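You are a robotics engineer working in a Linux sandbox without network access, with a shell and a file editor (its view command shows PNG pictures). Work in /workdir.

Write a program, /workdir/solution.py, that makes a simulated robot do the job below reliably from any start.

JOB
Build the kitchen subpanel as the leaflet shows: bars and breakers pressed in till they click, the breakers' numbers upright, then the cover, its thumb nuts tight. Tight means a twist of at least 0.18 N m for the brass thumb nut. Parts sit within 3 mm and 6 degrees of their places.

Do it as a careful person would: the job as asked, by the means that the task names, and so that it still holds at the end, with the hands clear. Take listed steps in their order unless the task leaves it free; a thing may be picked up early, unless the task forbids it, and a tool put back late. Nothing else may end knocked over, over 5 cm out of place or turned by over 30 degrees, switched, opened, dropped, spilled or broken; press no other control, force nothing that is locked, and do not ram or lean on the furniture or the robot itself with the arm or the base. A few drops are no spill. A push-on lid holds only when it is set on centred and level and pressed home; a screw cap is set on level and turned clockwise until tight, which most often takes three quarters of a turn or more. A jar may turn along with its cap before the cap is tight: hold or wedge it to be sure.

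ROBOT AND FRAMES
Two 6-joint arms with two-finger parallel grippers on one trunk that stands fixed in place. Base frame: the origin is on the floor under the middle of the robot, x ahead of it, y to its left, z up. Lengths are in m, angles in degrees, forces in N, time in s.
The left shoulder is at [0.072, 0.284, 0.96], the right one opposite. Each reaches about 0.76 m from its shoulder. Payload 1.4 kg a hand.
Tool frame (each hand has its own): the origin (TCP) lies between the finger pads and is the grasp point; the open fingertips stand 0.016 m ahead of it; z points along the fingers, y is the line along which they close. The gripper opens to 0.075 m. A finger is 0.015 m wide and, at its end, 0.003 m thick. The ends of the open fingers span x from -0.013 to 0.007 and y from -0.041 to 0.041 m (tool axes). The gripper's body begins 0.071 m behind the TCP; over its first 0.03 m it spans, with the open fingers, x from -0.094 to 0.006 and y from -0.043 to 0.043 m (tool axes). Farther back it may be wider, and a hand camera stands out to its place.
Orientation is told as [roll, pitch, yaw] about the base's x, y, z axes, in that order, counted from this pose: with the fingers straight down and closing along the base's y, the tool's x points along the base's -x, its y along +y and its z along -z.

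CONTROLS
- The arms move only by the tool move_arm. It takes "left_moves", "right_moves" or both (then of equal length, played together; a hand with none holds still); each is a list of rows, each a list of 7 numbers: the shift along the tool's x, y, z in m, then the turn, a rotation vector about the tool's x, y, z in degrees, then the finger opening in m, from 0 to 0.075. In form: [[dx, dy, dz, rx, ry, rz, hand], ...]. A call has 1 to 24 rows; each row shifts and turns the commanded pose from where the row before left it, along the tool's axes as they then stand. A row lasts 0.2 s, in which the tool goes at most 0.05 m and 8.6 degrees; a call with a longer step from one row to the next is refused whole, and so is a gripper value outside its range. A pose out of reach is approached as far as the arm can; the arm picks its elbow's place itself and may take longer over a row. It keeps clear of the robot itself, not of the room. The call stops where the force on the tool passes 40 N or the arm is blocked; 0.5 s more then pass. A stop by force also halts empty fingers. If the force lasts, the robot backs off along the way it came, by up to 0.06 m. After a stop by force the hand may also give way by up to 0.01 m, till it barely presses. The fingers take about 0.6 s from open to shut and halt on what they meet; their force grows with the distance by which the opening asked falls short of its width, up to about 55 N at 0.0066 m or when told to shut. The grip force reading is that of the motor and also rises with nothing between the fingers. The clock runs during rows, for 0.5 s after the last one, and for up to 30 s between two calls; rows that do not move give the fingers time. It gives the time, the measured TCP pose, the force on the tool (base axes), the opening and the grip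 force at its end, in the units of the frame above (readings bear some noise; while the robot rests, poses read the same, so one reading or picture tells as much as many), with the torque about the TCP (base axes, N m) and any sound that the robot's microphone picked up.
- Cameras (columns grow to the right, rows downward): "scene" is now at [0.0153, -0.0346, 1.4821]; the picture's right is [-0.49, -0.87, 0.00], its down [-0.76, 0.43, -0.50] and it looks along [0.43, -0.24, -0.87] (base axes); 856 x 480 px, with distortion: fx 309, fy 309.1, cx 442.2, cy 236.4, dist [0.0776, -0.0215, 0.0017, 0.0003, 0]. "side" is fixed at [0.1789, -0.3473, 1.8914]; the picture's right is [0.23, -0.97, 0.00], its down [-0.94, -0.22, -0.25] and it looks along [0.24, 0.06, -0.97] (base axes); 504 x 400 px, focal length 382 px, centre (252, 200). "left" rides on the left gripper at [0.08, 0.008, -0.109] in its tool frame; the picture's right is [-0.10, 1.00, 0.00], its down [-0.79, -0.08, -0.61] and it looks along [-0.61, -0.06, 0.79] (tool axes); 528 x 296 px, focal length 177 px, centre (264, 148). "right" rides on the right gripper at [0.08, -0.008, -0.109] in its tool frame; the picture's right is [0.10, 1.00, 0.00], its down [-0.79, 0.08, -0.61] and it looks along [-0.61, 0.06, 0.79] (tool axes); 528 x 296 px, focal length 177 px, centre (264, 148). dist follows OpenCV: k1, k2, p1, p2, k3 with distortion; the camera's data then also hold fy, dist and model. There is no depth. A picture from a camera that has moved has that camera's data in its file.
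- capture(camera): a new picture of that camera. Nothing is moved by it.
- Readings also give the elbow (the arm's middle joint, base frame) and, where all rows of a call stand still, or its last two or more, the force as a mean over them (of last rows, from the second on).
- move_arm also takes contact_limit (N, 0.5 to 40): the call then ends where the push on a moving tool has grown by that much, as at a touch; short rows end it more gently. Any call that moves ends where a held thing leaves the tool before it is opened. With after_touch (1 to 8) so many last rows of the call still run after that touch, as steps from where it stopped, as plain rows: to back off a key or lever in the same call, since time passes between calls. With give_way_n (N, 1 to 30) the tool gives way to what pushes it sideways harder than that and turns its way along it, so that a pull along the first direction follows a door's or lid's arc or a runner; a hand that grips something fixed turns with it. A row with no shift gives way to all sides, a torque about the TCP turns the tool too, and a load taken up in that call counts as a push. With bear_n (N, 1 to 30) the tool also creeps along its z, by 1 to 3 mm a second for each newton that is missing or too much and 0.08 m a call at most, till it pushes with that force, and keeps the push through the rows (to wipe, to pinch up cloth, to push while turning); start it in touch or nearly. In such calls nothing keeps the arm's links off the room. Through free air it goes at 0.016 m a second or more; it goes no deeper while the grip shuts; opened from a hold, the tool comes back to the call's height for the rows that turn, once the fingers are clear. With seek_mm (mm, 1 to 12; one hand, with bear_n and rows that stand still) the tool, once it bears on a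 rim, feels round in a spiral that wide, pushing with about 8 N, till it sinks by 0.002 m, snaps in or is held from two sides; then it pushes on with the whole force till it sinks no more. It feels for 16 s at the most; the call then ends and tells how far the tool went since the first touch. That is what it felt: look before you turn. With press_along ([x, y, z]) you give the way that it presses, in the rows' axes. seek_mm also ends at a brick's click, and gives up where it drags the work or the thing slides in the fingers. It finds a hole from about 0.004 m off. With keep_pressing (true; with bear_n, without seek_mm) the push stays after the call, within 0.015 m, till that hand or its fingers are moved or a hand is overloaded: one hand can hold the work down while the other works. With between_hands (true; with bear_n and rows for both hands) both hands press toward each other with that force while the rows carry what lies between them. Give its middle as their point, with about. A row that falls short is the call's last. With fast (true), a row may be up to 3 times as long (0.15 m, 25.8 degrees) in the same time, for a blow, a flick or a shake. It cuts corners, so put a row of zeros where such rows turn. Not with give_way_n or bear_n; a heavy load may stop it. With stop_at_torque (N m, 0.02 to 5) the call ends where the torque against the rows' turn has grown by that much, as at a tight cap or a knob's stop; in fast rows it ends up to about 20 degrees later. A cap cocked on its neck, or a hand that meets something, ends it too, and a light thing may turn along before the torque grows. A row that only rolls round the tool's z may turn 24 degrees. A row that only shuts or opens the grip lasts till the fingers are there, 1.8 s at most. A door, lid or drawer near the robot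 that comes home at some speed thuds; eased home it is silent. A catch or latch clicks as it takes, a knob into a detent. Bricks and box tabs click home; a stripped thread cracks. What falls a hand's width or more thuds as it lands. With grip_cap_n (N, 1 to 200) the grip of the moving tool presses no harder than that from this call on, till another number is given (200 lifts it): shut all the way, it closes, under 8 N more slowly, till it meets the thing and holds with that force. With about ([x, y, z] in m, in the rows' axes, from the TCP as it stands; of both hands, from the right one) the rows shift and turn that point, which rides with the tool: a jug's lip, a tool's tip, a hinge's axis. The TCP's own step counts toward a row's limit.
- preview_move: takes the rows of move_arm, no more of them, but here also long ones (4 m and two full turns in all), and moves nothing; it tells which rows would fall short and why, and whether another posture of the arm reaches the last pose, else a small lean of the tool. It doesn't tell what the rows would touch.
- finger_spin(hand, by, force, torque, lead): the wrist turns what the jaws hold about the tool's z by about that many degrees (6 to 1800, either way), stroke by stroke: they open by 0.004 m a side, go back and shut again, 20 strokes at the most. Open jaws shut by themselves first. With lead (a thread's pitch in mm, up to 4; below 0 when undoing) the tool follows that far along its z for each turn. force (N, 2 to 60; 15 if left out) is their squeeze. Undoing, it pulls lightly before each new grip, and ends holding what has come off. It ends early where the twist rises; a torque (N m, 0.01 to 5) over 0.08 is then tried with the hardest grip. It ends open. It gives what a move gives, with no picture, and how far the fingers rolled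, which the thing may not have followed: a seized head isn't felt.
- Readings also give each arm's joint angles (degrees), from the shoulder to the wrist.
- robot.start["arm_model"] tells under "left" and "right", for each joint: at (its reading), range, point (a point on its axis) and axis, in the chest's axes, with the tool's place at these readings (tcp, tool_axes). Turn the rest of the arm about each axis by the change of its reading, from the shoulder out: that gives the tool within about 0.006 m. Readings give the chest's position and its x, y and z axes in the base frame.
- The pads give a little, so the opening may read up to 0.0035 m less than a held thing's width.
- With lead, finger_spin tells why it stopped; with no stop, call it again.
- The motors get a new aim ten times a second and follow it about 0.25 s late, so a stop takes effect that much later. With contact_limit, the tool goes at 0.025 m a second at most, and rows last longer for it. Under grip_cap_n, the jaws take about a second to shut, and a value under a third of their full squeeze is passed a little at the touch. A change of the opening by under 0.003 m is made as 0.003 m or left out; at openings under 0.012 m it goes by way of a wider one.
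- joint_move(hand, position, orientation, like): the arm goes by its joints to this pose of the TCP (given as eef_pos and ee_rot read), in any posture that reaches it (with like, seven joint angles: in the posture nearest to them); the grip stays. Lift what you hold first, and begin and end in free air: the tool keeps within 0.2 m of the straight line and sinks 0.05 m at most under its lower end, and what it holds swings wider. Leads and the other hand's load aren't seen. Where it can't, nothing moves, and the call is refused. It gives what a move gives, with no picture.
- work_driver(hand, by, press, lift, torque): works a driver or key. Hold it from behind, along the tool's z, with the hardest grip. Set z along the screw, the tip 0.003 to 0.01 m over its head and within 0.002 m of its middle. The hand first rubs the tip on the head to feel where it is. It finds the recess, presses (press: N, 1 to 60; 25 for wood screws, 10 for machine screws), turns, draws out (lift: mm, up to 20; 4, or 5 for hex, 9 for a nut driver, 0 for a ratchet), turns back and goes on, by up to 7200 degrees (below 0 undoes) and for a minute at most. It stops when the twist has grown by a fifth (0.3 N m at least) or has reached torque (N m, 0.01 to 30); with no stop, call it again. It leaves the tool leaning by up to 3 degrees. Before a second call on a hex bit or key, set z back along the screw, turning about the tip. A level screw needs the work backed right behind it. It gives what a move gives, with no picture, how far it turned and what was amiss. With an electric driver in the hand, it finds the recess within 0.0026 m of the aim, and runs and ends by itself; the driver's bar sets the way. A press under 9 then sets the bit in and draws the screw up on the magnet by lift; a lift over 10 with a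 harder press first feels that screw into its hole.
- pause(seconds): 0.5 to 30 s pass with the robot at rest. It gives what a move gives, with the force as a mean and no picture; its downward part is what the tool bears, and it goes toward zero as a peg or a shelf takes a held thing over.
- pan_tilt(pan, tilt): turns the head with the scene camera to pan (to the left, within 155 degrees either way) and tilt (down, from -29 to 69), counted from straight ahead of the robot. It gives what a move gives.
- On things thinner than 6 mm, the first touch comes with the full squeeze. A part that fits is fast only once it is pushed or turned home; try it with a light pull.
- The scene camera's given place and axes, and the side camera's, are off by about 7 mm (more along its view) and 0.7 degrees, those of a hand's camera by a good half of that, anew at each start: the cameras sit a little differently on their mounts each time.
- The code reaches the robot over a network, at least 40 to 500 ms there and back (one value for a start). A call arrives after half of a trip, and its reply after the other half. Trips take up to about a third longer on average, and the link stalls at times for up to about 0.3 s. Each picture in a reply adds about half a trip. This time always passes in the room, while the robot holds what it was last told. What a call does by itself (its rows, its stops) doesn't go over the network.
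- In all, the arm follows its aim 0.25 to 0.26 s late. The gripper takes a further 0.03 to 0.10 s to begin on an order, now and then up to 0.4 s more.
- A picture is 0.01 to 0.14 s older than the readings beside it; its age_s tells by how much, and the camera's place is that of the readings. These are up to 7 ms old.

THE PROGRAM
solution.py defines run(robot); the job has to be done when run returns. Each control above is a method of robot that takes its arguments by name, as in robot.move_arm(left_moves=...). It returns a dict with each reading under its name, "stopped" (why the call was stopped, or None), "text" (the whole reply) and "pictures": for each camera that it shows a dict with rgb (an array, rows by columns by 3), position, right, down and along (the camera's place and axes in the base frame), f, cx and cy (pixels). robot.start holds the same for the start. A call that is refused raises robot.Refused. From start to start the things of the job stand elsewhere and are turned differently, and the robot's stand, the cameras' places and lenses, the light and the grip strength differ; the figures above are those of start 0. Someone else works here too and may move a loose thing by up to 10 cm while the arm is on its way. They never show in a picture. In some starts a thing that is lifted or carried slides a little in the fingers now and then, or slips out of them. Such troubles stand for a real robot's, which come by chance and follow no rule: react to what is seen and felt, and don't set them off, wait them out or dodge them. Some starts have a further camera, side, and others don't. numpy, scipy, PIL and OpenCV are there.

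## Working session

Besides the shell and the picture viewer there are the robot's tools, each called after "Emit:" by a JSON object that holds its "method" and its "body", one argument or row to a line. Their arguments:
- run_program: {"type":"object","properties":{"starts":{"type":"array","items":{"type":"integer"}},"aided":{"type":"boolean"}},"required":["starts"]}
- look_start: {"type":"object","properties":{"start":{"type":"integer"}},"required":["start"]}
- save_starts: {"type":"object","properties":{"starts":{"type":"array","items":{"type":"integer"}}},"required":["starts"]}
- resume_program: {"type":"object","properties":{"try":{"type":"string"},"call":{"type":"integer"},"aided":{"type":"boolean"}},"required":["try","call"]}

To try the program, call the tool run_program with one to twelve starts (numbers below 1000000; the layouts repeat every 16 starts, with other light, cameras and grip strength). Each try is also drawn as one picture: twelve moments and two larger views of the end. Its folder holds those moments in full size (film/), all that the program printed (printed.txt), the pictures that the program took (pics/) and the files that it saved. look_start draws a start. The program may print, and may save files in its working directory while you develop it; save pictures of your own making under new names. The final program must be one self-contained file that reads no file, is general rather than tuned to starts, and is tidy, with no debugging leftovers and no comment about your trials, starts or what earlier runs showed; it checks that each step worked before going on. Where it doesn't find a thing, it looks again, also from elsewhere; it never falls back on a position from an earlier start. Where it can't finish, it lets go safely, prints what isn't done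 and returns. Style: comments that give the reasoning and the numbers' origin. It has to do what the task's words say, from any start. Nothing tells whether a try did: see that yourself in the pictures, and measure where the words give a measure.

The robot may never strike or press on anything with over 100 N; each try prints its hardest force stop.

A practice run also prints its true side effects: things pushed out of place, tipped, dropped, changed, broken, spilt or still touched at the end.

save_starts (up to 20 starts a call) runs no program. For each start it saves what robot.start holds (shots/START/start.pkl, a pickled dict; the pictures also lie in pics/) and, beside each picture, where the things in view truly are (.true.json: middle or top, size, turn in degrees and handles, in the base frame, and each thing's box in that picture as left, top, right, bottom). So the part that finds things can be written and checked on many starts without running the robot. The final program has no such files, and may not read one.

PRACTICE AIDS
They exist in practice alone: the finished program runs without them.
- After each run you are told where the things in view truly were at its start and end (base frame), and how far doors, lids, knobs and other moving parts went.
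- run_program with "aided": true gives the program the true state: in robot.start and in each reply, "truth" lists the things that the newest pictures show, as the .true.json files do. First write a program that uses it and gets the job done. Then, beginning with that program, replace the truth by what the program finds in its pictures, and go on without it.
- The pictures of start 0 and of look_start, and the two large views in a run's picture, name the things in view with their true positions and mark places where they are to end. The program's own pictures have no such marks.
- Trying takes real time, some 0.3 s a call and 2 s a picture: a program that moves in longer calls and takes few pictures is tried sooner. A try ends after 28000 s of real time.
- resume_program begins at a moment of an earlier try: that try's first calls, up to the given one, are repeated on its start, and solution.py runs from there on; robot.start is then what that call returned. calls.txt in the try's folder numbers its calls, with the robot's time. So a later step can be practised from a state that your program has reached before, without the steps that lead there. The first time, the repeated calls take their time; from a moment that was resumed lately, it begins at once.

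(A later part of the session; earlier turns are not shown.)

```bash
cd /workdir; cat src/kin.py src/cam.py src/shapes.py src/edges.py src/hand.py
```

```text
import contextlib
import functools

import numpy as np
import cv2
import scipy.linalg
from scipy.spatial.transform import Rotation

rad = np.radians


def rot(axis, angle):
    """Rotation matrix (or a stack of them) about axis 0, 1 or 2."""
    angle = np.asarray(angle, float)
    R = np.zeros(angle.shape + (3, 3))
    i, j = (axis + 1) % 3, (axis + 2) % 3
    R[..., axis, axis] = 1
    R[..., i, i] = R[..., j, j] = np.cos(angle)
    R[..., j, i] = np.sin(angle)
    R[..., i, j] = -np.sin(angle)
    return R


def pose(p=(0, 0, 0), R=None):
    p = np.asarray(p, float)
    R = np.eye(3) if R is None else np.asarray(R, float)
    T = np.zeros(np.broadcast_shapes(p.shape[:-1], R.shape[:-2]) + (4, 4))
    T[..., :3, :3], T[..., :3, 3], T[..., 3, 3] = R, p, 1
    return T


def inv(T):
    Rt = np.swapaxes(T[..., :3, :3], -1, -2)
    return pose(-(Rt @ T[..., :3, 3:])[..., 0], Rt)


def apply(T, P):
    return np.asarray(P) @ np.swapaxes(T[..., :3, :3], -1, -2) + (T[:3, 3] if T.ndim == 2 else T[..., None, :3, 3])


def expm(v):
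    return cv2.Rodrigues(np.asarray(v, float))[0]


def logm(R):
    return Rotation.from_matrix(R).as_rotvec()


def twist(v):
    return pose(v[:3], expm(v[3:6]))


DOWN = np.diag([-1.0, 1.0, -1.0])
BASE = {"left": np.array([0.06, 0.3, 0.96]), "right": np.array([0.06, -0.3, 0.96])}
SHOULDER, UPPER, FORE, WRIST, HAND, CRANK = 0.02, 0.264, (0.245, 0.06), 0.074, 0.1663, 0.044
AXES = (2, 1, 1, 1, 0, 2)
LOW = rad([-148, -88, -88, -178, -88, -118])
HIGH = rad([148, 118, 85, -2, 88, 118])


def chain(hand, a):
    """Frames of the six joints and of the tool."""
    a = np.asarray(a, float)
    T, out = np.eye(4), []
    for k, p in enumerate([BASE[hand], (SHOULDER, 0, 0), (0, 0, UPPER), (FORE[0], 0, FORE[1]), (0, 0, -WRIST), (0, 0, 0)]):
        T = T @ pose(p, rot(AXES[k], a[..., k]))
        out.append(T)
    return out + [T @ pose((-CRANK, 0, -HAND), DOWN)]


def forward(hand, a):
    return chain(hand, a)[-1]


def jacobian(hand, a, point=(0, 0, 0)):
    """The shift of a point (tool frame) and the turn, in the base's axes, per radian of each joint."""
    frames = chain(hand, a)
    tip = (frames[-1][..., :3, :3] @ np.asarray(point, float)[..., None])[..., 0] + frames[-1][..., :3, 3]
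    return np.stack([np.concatenate([np.cross(F[..., :3, k], tip - F[..., :3, 3]), F[..., :3, k]], -1) for F, k in zip(frames, AXES)], -1)


def offset(A, B, point=(0, 0, 0)):
    """The shift of a point and the turn, in the base's axes, from pose A to pose B."""
    return np.r_[apply(B, point) - apply(A, point), logm(B[:3, :3] @ A[:3, :3].T)]


def inverse(hand, T):
    """Joint angles for tool poses, and the reach left over in m (below 0: out of reach)."""
    R = T[..., :3, :3] @ DOWN
    W = T[..., :3, 3] + R @ np.array([CRANK, 0, HAND]) - BASE[hand]
    a1 = np.arctan2(W[..., 1], W[..., 0])
    M = rot(2, -a1) @ R
    a5 = -np.arcsin(np.clip(M[..., 1, 2], -1, 1))
    phi = np.arctan2(M[..., 0, 2], M[..., 2, 2])
    a6 = np.arctan2(M[..., 1, 0], M[..., 1, 1])
    r = np.hypot(W[..., 0], W[..., 1]) - SHOULDER + WRIST * np.sin(phi)
    z = W[..., 2] + WRIST * np.cos(phi)
    fore, d = np.hypot(*FORE), np.hypot(r, z)
    bend = np.arccos(np.clip((d * d - UPPER ** 2 - fore ** 2) / (2 * UPPER * fore), -1, 1))
    a2 = np.arctan2(r, z) - np.arctan2(fore * np.sin(bend), UPPER + fore * np.cos(bend))
    a3 = bend - np.arctan2(*FORE)
    return np.stack([a1, a2, a3, phi - a2 - a3, a5, a6], -1), UPPER + fore - d


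def tool_pose(reply, hand):
    R = Rotation.from_euler("xyz", reply[hand + "_ee_rot"], degrees=True).as_matrix() @ DOWN
    return pose(reply[hand + "_eef_pos"], R)


def reading(reply, hand):
    """The joint angles in a reply. Angles come rounded to 0.1 degree and the place to 0.1 mm, so all are weighed together."""
    q, s = reply[hand + "_joint angles"], 1 if hand == "right" else -1
    q = rad([s * q[0], q[1], q[3] - 90, q[4] - 90, -s * (q[5] - 90), -s * q[6]])
    weights = np.repeat([rad(0.1) / 0.0001, 1], 3)
    J = jacobian(hand, q) * weights[:, None]
    return q + np.linalg.solve(J.T @ J + np.eye(6), J.T @ (offset(forward(hand, q), tool_pose(reply, hand)) * weights))
from kin import *


class Camera:
    """A new picture from the named camera, with its lens and its pose T (camera to base)."""

    def __init__(self, robot, name):
        picture = robot.capture(camera=name)["pictures"][name]
        self.name, self.rgb = name, picture["rgb"]
        u, _, v = np.linalg.svd(np.c_[picture["right"], picture["down"], picture["along"]])
        self.T = pose(picture["position"], u @ v)
        self.f = np.array([picture["f"], picture.get("fy", picture["f"])], float)
        self.c = np.array([picture["cx"], picture["cy"]], float) - 0.5
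        self.dist = np.array(picture.get("dist", np.zeros(5)), float)
        self.h, self.w = self.rgb.shape[:2]
        self.image = self.rgb.astype(np.float32)
        # Per pixel: whether the robot hides it, to what depth a part may be sought there, and how well known things explain it.
        self.hidden, self.free, self.explained = np.zeros((3, self.h, self.w), np.float32)
        self.bench = self.odds = None

    def pixels(self, Q):
        """Pixels of points given in the camera's own frame."""
        z = np.maximum(Q[..., 2], 1e-3)
        x, y = Q[..., 0] / z, Q[..., 1] / z
        if self.dist.any():
            k1, k2, p1, p2, k3 = self.dist.tolist()
            r2 = np.minimum(x * x + y * y, 3.5)
            g = 1 + r2 * (k1 + r2 * (k2 + r2 * k3))
            x, y = x * g + 2 * p1 * x * y + p2 * (r2 + 2 * x * x), y * g + 2 * p2 * x * y + p1 * (r2 + 2 * y * y)
        return np.stack([x * float(self.f[0]) + float(self.c[0]), y * float(self.f[1]) + float(self.c[1])], -1)

    def project(self, P):
        return self.pixels(apply(inv(self.T), P))

    def rays(self, uv):
        """Directions in the base frame through pixels."""
        uv = np.asarray(uv, float)
        xy = (uv - self.c) / self.f
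        if self.dist.any() and xy.size:
            xy = cv2.undistortPoints(xy.reshape(-1, 1, 2), np.eye(3), self.dist).reshape(uv.shape)
        return np.concatenate([xy, np.ones(uv.shape[:-1] + (1,))], -1) @ self.T[:3, :3].T

    def on_plane(self, uv, z):
        d = self.rays(uv)
        return self.T[:3, 3] + d * ((z - self.T[2, 3]) / np.minimum(d[..., 2], -1e-3))[..., None]
from cam import *

# Each paint's colour (RGB) on a top face and on a side face: medians over many pictures, scaled to one bench colour.
PAINT = dict(bench=((128, 107, 84), (70, 58, 45)), steel=((161, 159, 159), (82, 80, 79)), floor=((91, 90, 90), (45, 45, 45)),
             black=((82, 78, 77), (32, 29, 28)), body=((90, 86, 84), (38, 34, 30)), hole=((50, 45, 38), (25, 22, 20)),
             red=((192, 82, 76), (84, 30, 24)), blue=((88, 120, 176), (36, 46, 68)), green=((104, 154, 106), (38, 59, 35)),
             white=((220, 213, 207), (99, 92, 84)), tin=((198, 194, 192), (105, 96, 87)), brass=((190, 151, 74), (74, 51, 21)),
             copper=((193, 115, 72), (58, 24, 11)), yellow=((227, 183, 58), (100, 80, 25)), nut=((190, 151, 74), (74, 51, 21)))
PAINTS = list(PAINT)
COLOURS = np.array(list(PAINT.values()), float)


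def lit(paint, up):
    """The colour of a paint on faces whose normals point upward by so much."""
    return COLOURS[paint, 1] + (COLOURS[paint, 0] - COLOURS[paint, 1]) * np.maximum(up, 0)[:, None]


def block(paint, x, y, z, axis=-1):
    """A box by its spans in mm (one number: that far either way); with axis, the cylinder inside it."""
    spans = np.array([(-s, s) if np.isscalar(s) else sorted(s) for s in (x, y, z)]) / 1000
    return spans[:, 0], spans[:, 1], PAINTS.index(paint), axis


def disc(paint, x, y, r, z):
    return block(paint, (x - r, x + r), (y - r, y + r), z, 2)


def frame(paint, x, y, z, width):
    """Four blocks that make a rim with these outer spans."""
    (x0, x1), (y0, y1) = [(-s, s) if np.isscalar(s) else sorted(s) for s in (x, y)]
    return [block(paint, (x0, x0 + width), (y0, y1), z), block(paint, (x1 - width, x1), (y0, y1), z),
            block(paint, (x0 + width, x1 - width), (y0, y0 + width), z),
            block(paint, (x0 + width, x1 - width), (y1 - width, y1), z)]


class Shape:
    """A rigid thing made of blocks, with points along the edges that a camera can see."""

    def __init__(self, blocks, step=0.003):
        self.lo, self.hi, self.paint, self.axis = (np.array(v) for v in zip(*blocks))
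        self.low, self.high = self.lo.min(0), self.hi.max(0)
        points, tangents, across, owner = [], [], [], []
        for n, (lo, hi, _, axis) in enumerate(blocks):
            for k in range(3) if axis < 0 else [axis]:
                i, j = (k + 1) % 3, (k + 2) % 3
                I, J, K = np.eye(3)[[i, j, k]]
                if axis < 0:
                    count = int((hi[k] - lo[k]) / step + 0.25)
                    rows = [(a * I + b * J + (lo[k] + (hi[k] - lo[k]) * (m + 0.5) / count) * K, K, I)
                            for m in range(count) for a in (lo[i], hi[i]) for b in (lo[j], hi[j])]
                else:
                    r, mid = (hi[i] - lo[i]) / 2, (lo + hi) / 2 * (1 - K)
                    turns = np.linspace(0, 2 * np.pi, max(8, int(2 * np.pi * r / step)), endpoint=False)
                    rows = [(mid + r * (np.cos(a) * I + np.sin(a) * J) + h * K, np.cos(a) * J - np.sin(a) * I, K)
                            for a in turns for h in ([lo[k], hi[k]] if hi[k] - lo[k] > 0.0012 else [hi[k]])]
                for p, t, u in rows:
                    points.append(p), tangents.append(t), across.append(u), owner.append(n)
        P, D, U = np.array(points), np.array(tangents), np.array(across)
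        # An edge is real where the four quadrants around it are neither all filled nor one flat face of one paint.
        V = np.cross(D, U)
        q = np.array([self.paint_at(P + 4e-5 * (a * U + b * V)) for a, b in ((1, 1), (1, -1), (-1, -1), (-1, 1))])
        flat = ((q[0] == q[1]) & (q[2] == q[3])) | ((q[0] == q[3]) & (q[1] == q[2]))
        keep = ~flat & (q < 0).any(0)
        keep &= np.isin(np.arange(len(P)), np.unique(np.c_[P * 2000, np.abs(D) * 9].round(), axis=0, return_index=True)[1])
        self.points, self.tangents, self.owner = P[keep], D[keep], np.array(owner)[keep]

    def paint_at(self, P):
        out = np.full(len(P), -1)
        for lo, hi, paint, axis in zip(self.lo, self.hi, self.paint, self.axis):
            u = np.abs(2 * P - lo - hi) / (hi - lo)
            inside = (u < 1).all(1)
            if axis >= 0:
                inside &= (u * u).sum(1) - u[:, axis] ** 2 < 1
            out[inside] = paint
        return out

    def edges(self, eye):
        """Edge points with their directions, and the outlines of upright cylinders as seen from eye."""
        P, D, owner = [self.points], [self.tangents], [self.owner]
        for n in np.nonzero((self.axis == 2) & (self.hi[:, 2] - self.lo[:, 2] > 0.004))[0]:
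            lo, hi = self.lo[n], self.hi[n]
            mid, r = (lo + hi) / 2, (hi[0] - lo[0]) / 2
            d = eye[:2] - mid[:2]
            half = np.arccos(min(1.0, r / np.linalg.norm(d)))
            for a in np.arctan2(d[1], d[0]) + np.array([-half, half]):
                z = np.arange(lo[2] + 0.002, hi[2] - 0.001, 0.002)
                P.append(np.c_[np.tile(mid[:2] + r * np.array([np.cos(a), np.sin(a)]), (len(z), 1)), z])
                D.append(np.tile([0.0, 0, 1], (len(z), 1))), owner.append(np.full(len(z), n))
        return np.concatenate(P), np.concatenate(D), np.concatenate(owner)

    def cast(self, origin, rays):
        """Per ray: the distance to the first block, its paint and the normal there."""
        dist, paint, normal = np.full(len(rays), np.inf), np.full(len(rays), -1), np.zeros(rays.shape)
        w = 1 / np.where(np.abs(rays) < 1e-9, 1e-9, rays)
        a, b = (self.low - origin) * w, (self.high - origin) * w
        near = np.nonzero(np.maximum(np.minimum(a, b).max(1), 0) < np.maximum(a, b).min(1))[0]
        if not len(near):
            return dist, paint, normal
        d, w = rays[near], w[near]
        a, b = (self.lo - origin)[:, None] * w, (self.hi - origin)[:, None] * w
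        enter, leave = np.minimum(a, b), np.maximum(a, b)
        for n in np.nonzero(self.axis >= 0)[0]:
            ij = [k for k in range(3) if k != self.axis[n]]
            o, r = (origin - (self.lo[n] + self.hi[n]) / 2)[ij], (self.hi[n] - self.lo[n])[ij[0]] / 2
            A, B = (d[:, ij] ** 2).sum(1) + 1e-12, d[:, ij] @ o
            root = B * B - A * (o @ o - r * r)
            s = np.where(root > 0, np.sqrt(np.abs(root)), -1.0)
            enter[n][:, ij], leave[n][:, ij] = ((-B - s) / A)[:, None], ((-B + s) / A)[:, None]
        t = np.maximum(np.maximum(enter[..., 0], enter[..., 1]), enter[..., 2])
        t[(t > np.minimum(np.minimum(leave[..., 0], leave[..., 1]), leave[..., 2])) | (t < 0)] = np.inf
        first, rows = t.argmin(0), np.arange(len(near))
        face = enter[first, rows].argmax(1)
        dist[near], paint[near] = t[first, rows], self.paint[first]
        normal[near, face] = -np.sign(d[rows, face])
        return dist, paint, normal


def cast(origin, rays, things, bench):
    """Casts rays into (shape, pose) pairs on the bench: distance, paint, upward part of the normal, index of the thing."""
    dist = np.where(rays[:, 2] < 0, (bench - 0.002 - origin[2]) / np.minimum(rays[:, 2], -1e-9), 9.0)
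    paint, up, which = np.zeros(len(rays), int), np.ones(len(rays)), np.full(len(rays), -1)
    for k, (shape, T) in enumerate(things):
        t, p, n = shape.cast((origin - T[:3, 3]) @ T[:3, :3], rays @ T[:3, :3])
        hit = t < dist
        dist[hit], paint[hit], up[hit], which[hit] = t[hit], p[hit], n[hit] @ T[2, :3], k
    return dist, paint, up, which
from shapes import *


def sample(image, uv):
    """Bilinear samples of an image at pixel positions."""
    flat = np.asarray(uv, np.float32).reshape(-1, 2)
    padded = np.zeros(((len(flat) // 1024 + 1) * 1024, 2), np.float32)
    padded[:len(flat)] = flat
    out = cv2.remap(image, padded.reshape(-1, 1024, 2), None, cv2.INTER_LINEAR, borderMode=cv2.BORDER_REPLICATE)
    return out.reshape(len(padded), -1)[:len(flat)].reshape(uv.shape[:-1] + image.shape[2:])


class Edges:
    """The visible edge points of some of the things in a picture, and how they move with the poses."""

    def __init__(self, cam, things, tracked, bench):
        eye, found = cam.T[:3, 3], []
        for k in tracked:
            shape, T = things[k]
            P, D, owner = shape.edges(apply(inv(T), eye))
            found.append((P, apply(T, P), D @ T[:3, :3].T, np.full(len(P), k), owner))
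        P, X, D, which, owner = (np.concatenate(v) for v in zip(*found))
        Q = apply(inv(cam.T), X)
        uv = cam.pixels(Q)
        t = cam.project(X + 0.001 * D) - uv
        length = np.linalg.norm(t, axis=1) + 1e-9
        ok = (Q[:, 2] > 0.03) & (uv > 3).all(1) & (uv < (cam.w - 4, cam.h - 4)).all(1)
        ok &= length > 0.3 * 0.001 * cam.f[0] / np.maximum(Q[:, 2], 0.03)
        ok[ok] = sample(cam.hidden, uv[ok]) == 0
        rays = X[ok] - eye
        reach = np.linalg.norm(rays, axis=1)
        ok[ok] = cast(eye, rays / reach[:, None], things, bench)[0] > reach - 0.0008
        self.cam, self.things = cam, things
        self.P, self.Q, self.uv, self.which, self.owner = P[ok], Q[ok], uv[ok], which[ok], owner[ok]
        self.tangent = t[ok] / length[ok, None]
        self.normal = self.tangent[:, ::-1] * (-1, 1)
        self.count = len(self.uv)
        if self.count:
            sides, paints = [], []
            for s in (-0.6, 0.6):
                _, paint, up, _ = cast(eye, cam.rays(self.uv + s * self.normal), things, bench)
                sides.append(lit(paint, up)), paints.append(paint)
            self.paints, self.sides = np.array(paints).T, np.stack(sides, 1)
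            # Light changes a face's brightness by a third or so, its hue hardly: trust the hue part of a contrast more.
            contrast = sides[1] - sides[0]
            grey = contrast.mean(1, keepdims=True)
            doubt = 0.3 * np.hypot(sides[0].mean(1), sides[1].mean(1))[:, None]
            trust = grey ** 2 / (grey ** 2 + doubt ** 2)
            expected = 2.5 * (contrast - grey) + grey * trust
            size = np.linalg.norm(expected, axis=1, keepdims=True) + 1e-6
            self.expected, self.sure = expected / size, (size ** 2 / (size ** 2 + 15 ** 2))[:, 0]
            self.sure[(self.paints == PAINTS.index("nut")).any(1)] = 0

    def slopes(self, moved):
        """Pixels across each edge per twist: six columns for the camera, then six for each moved thing."""
        g = np.stack([((self.cam.pixels(self.Q + 1e-5 * e) - self.uv) * self.normal).sum(1) / 1e-5 for e in np.eye(3)], 1)
        columns = [-g, -np.cross(self.Q, g)]
        for k in moved:
            h = g @ (self.cam.T[:3, :3].T @ self.things[k][1][:3, :3]) * (self.which == k)[:, None]
            columns += [h, np.cross(self.P, h)]
        return np.concatenate(columns, 1)

    def responses(self, reach):
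        """How much the picture looks like each edge at half-pixel steps across it."""
        s = np.arange(-2 * reach - 2, 2 * reach + 3) / 2
        at = self.uv[:, None] + s[:, None] * self.normal[:, None]
        lines = [sample(self.cam.image, at + k * self.tangent[:, None]) for k in (-1.2, 0, 1.2)]
        profile = sum(lines) / 3
        g = (profile[:, 3:-1] - profile[:, 1:-3]) * 0.6 + (profile[:, 4:] - profile[:, :-4]) * 0.2
        lengthwise = np.linalg.norm((lines[2] - lines[0])[:, 2:-2], axis=2) / 2.4
        g = 2 * g - g.mean(2, keepdims=True)
        size = np.linalg.norm(g, axis=2)
        signed = np.maximum((g * self.expected[:, None]).sum(2), 0)
        strength = self.sure[:, None] * signed + (1 - self.sure[:, None]) * 0.7 * size
        strength *= size ** 2 / (size ** 2 + 3 * lengthwise ** 2 + 1)
        outside = (at < 0).any(2) | (at > (self.cam.w - 1, self.cam.h - 1)).any(2) | (sample(self.cam.hidden, at) > 0)
        strength[outside[:, 2:-2]] = 0
        return strength

    def peaks(self, reach):
        """Per edge: the offset (pixels) of the best nearby response, and a weight from 0 to 1 for its clearness."""
        r = self.responses(reach + 1)
        mid = r[:, 1:-1]
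        s = (np.arange(mid.shape[1]) - (mid.shape[1] - 1) / 2) / 2
        score = np.where((mid >= r[:, :-2]) & (mid > r[:, 2:]), mid / (mid + 12) * np.exp(-0.5 * (s / (0.6 * reach)) ** 2), 0)
        k, rows = score.argmax(1), np.arange(self.count)
        a, b, c = r[rows, k], r[rows, k + 1], r[rows, k + 2]
        offset = s[k] + 0.25 * (a - c) / np.minimum(a - 2 * b + c, -1e-6)
        good = score[rows, k] > 0
        return np.where(good, offset, 0), good * b * b / (b * b + 8 ** 2)


def search(table, slopes, mean, root, rng):
    """The twist mean + root @ z, z standard normal, that puts the edges on the best responses."""
    table = table / (table + 10)
    peak = np.maximum(table - cv2.blur(table, (13, 1)), 0)
    gain = 1 / np.sqrt(len(table)) * 6
    A, b, rows = (2 * slopes @ root).T.astype(np.float32), 2 * slopes @ mean + (table.shape[1] - 1) / 2, np.arange(len(table))
    pixels = np.sqrt((A ** 2).mean(1)) / 2 + 1e-6
    # Directions that move the edges alike are mixed, so that the steps stay even in the picture.
    spread, axes = np.linalg.eigh(A @ A.T / 4 / len(table))
    z = np.r_[np.zeros((1, len(pixels))), rng.normal(size=(3000, len(pixels)))]
    for blur in (3.0, 2.2, 1.6, 1.2, 0.8, 0.6, 0.4):
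        smooth = np.pad(cv2.GaussianBlur(peak, (0, 1), blur * 1.5) * (1 + blur), ((0, 0), (1, 1)))
        cells = np.clip(z.astype(np.float32) @ A + (b + 1.5).astype(np.float32), 0, smooth.shape[1] - 1).astype(np.int32)
        score = gain * smooth.ravel()[cells + rows * smooth.shape[1]].sum(1) - 0.5 * (z * z).sum(1)
        best = z[np.argsort(-score)[:60]]
        steps = rng.normal(size=(1200, len(pixels))) * np.minimum(0.4 * blur / np.sqrt(np.abs(spread) + 1e-9), 0.3) @ axes.T
        z = np.r_[best, np.tile(best, (20, 1)) + steps]
    return mean + root @ best[0]


class Fit:
    """Moves the camera and the moved things (indices) till the tracked things' edges lie on the picture's.

    root: the prior's spread; the twists of camera and things are root @ z with z standard normal."""

    def __init__(self, cam, things, tracked, moved, root, bench, wide=True):
        rng = np.random.default_rng(0)
        start, self.things = (cam.T, list(things)), list(things)
        # The share of each thing's edges, and of them all, that the picture bears out.
        self.x, self.count, self.share, self.borne = np.zeros(len(root)), 0, np.zeros(len(things)), 0.0
        self.spread = root @ root.T
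        for stage, reach in enumerate(([None, None] if wide else [3]) + [2, 2, 1.5]):
            e = Edges(cam, self.things, tracked, bench)
            if e.count < 8:
                break
            J = e.slopes(moved)
            if reach is None:
                some = rng.permutation(e.count)[:500]
                width = int(np.clip(3 * np.percentile(np.linalg.norm(J @ root, axis=1), 80), 3, 30))
                if stage == 1 and np.abs(J @ self.x).max() < 4:
                    continue
                self.x = self.x + search(e.responses(width)[some].astype(np.float32), J[some], -self.x, root, rng)
            else:
                offset, clear = e.peaks(reach)
                A, b, x = J @ root, offset + J @ self.x, self.x
                for scale in (0.5 * reach, 0.35 * reach, 0.3 * reach):
                    miss = b - J @ x
                    w = clear / (1 + (miss / scale) ** 2) ** 2
                    # Neighbouring points share their errors: count each as good to one pixel only.
                    H = A.T @ (A * w[:, None]) + np.eye(A.shape[1])
                    x = root @ np.linalg.solve(H, A.T @ (w * b))
                self.x, self.spread, self.count, self.edges = x, root @ np.linalg.solve(H, root.T), e.count, e
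                self.miss, self.weight = b - J @ x, w
                hit = clear * (np.abs(self.miss) < 1)
                self.borne = hit.mean()
                self.share = np.bincount(e.which, hit, len(things)) / np.maximum(np.bincount(e.which, minlength=len(things)), 1)
            cam.T = start[0] @ twist(self.x[:6])
            for n, k in enumerate(moved):
                self.things[k] = (things[k][0], things[k][1] @ twist(self.x[6 * n + 6:6 * n + 12]))
from edges import *

# A finger from tip to root: z, its x span and its thickness (tool axes, m), measured in pictures of the gripper.
FINGER = np.array([(16, -6, 5.5, 2.6), (5, -15.5, 6, 4.4), (-10, -29, 6, 7.8), (-25, -42, 6, 12.8), (-45, -62, 6, 22),
                   (-58, -80, 6, 29), (-72, -94, 6, 29)]) / 1000
# A finger's outline as its own camera sees it: up the inner edge, over the tip, down the outer edge (x, y from the pad, z).
OUTLINE = np.array([(-42.2, 1.8, -25), (-28.7, 0.8, -10), (-15.4, 0, 5), (-5.8, 0, 15), (4.4, 0.2, 16), (5.5, 2.5, 15.5),
                    (5.6, 4.3, 6), (4.6, 7.3, -8), (5.8, 12.6, -25)]) / 1000


def mount(hand):
    """The hand camera's nominal pose in the tool frame."""
    s = 1 if hand == "right" else -1
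    u, _, v = np.linalg.svd([[0.0975 * s, -0.787, -0.6093], [0.9952, 0.077 * s, 0.0597 * s], [0, -0.612, 0.7908]])
    return pose((0.08, -0.008 * s, -0.109), u @ v)


def hide_gripper(cam, to_tool, width):
    """Marks the pixels that the gripper covers in its own camera's picture."""
    mask, back = np.zeros((cam.h, cam.w), np.uint8), inv(to_tool)
    solids = [[(x, y, z) for x in (-0.094, 0.006) for y in (-0.045, 0.045) for z in (-0.068, -0.1)],
              [(x, y, z) for x in (-0.094, 0.006) for y in (-width / 2 - 0.029, 0.047 - width / 2) for z in (-0.058, -0.072)]]
    for side in (-1, 1):
        rings = [[(x, side * (width / 2 + y), z) for x in (x0, x1) for y in (0, thick)] for z, x0, x1, thick in FINGER]
        solids += [a + b for a, b in zip(rings, rings[1:])]
    for corners in solids:
        cv2.fillConvexPoly(mask, cv2.convexHull(cam.pixels(apply(back, corners)).round().astype(np.int32)), 1)
    mask[235:] = 1
    cam.hidden = cv2.dilate(mask, np.ones((5, 5), np.uint8)).astype(np.float32)


def true_mount(hand, cams, width):
    """The camera's true pose in the tool frame. The fingers are what stays put and dark over its pictures."""
    grey = np.sort([cam.rgb.mean(2, dtype=np.float32) for cam in cams], 0)[len(cams) // 2:].mean(0)
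    along = np.array([np.linspace(a, b, 11) for a, b in zip(OUTLINE, OUTLINE[1:])]) + (0, width / 2, 0)
    P, ahead = along[:, 1::2].reshape(-1, 3), along[:, 2::2].reshape(-1, 3)
    P, tangent = np.r_[P, P * (1, -1, 1)], np.r_[ahead - P, (P - ahead) * (1, -1, 1)] * 0.01
    nominal, x, spread = mount(hand), np.zeros(6), np.array([0.004] * 3 + [0.003] * 3)

    def pixels(points, x):
        return cams[0].pixels(apply(inv(nominal @ twist(x)), points))

    normal = (pixels(P + tangent, x) - pixels(P, x))[:, ::-1] * (1, -1)
    normal /= np.linalg.norm(normal, axis=1, keepdims=True)
    # First the best of all shifts up to 13 mm, on a blurred picture; then least squares on the sharp one.
    shifts = np.stack(np.meshgrid(*[np.arange(-9, 10) * 0.0015] * 3), -1).reshape(-1, 1, 3)
    uv, soft = cams[0].pixels(apply(inv(nominal), P) - shifts), cv2.GaussianBlur(np.log(grey + 20), (0, 0), 1.2)
    x[:3] = shifts[np.tanh(3 * (sample(soft, uv + 1.5 * normal) - sample(soft, uv - 1.5 * normal))).sum(1).argmax(), 0]
    for reach in (3, 2, 2, 2):
        uv, s = pixels(P, x), np.arange(-reach, reach + 0.1, 0.25)
        at = uv[:, None] + s[:, None] * normal[:, None]
        rise = sample(grey, at + 0.7 * normal[:, None]) - sample(grey, at - 0.7 * normal[:, None])
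        top = np.maximum(rise - 0.5 * rise.max(1, keepdims=True), 0)
        miss = (top * s).sum(1) / (top.sum(1) + 1e-9)
        w = np.clip(rise.max(1) / 20, 0, 1) ** 2 / (0.5 ** 2 + miss ** 2)
        J = np.array([((pixels(P, x + 1e-5 * e) - uv) * normal).sum(1) / 1e-5 for e in np.eye(6)]).T
        x += np.linalg.solve(J.T @ (J * w[:, None]) + np.diag(spread ** -2), J.T @ (w * miss) - x / spread ** 2)
    return nominal @ twist(x)
```

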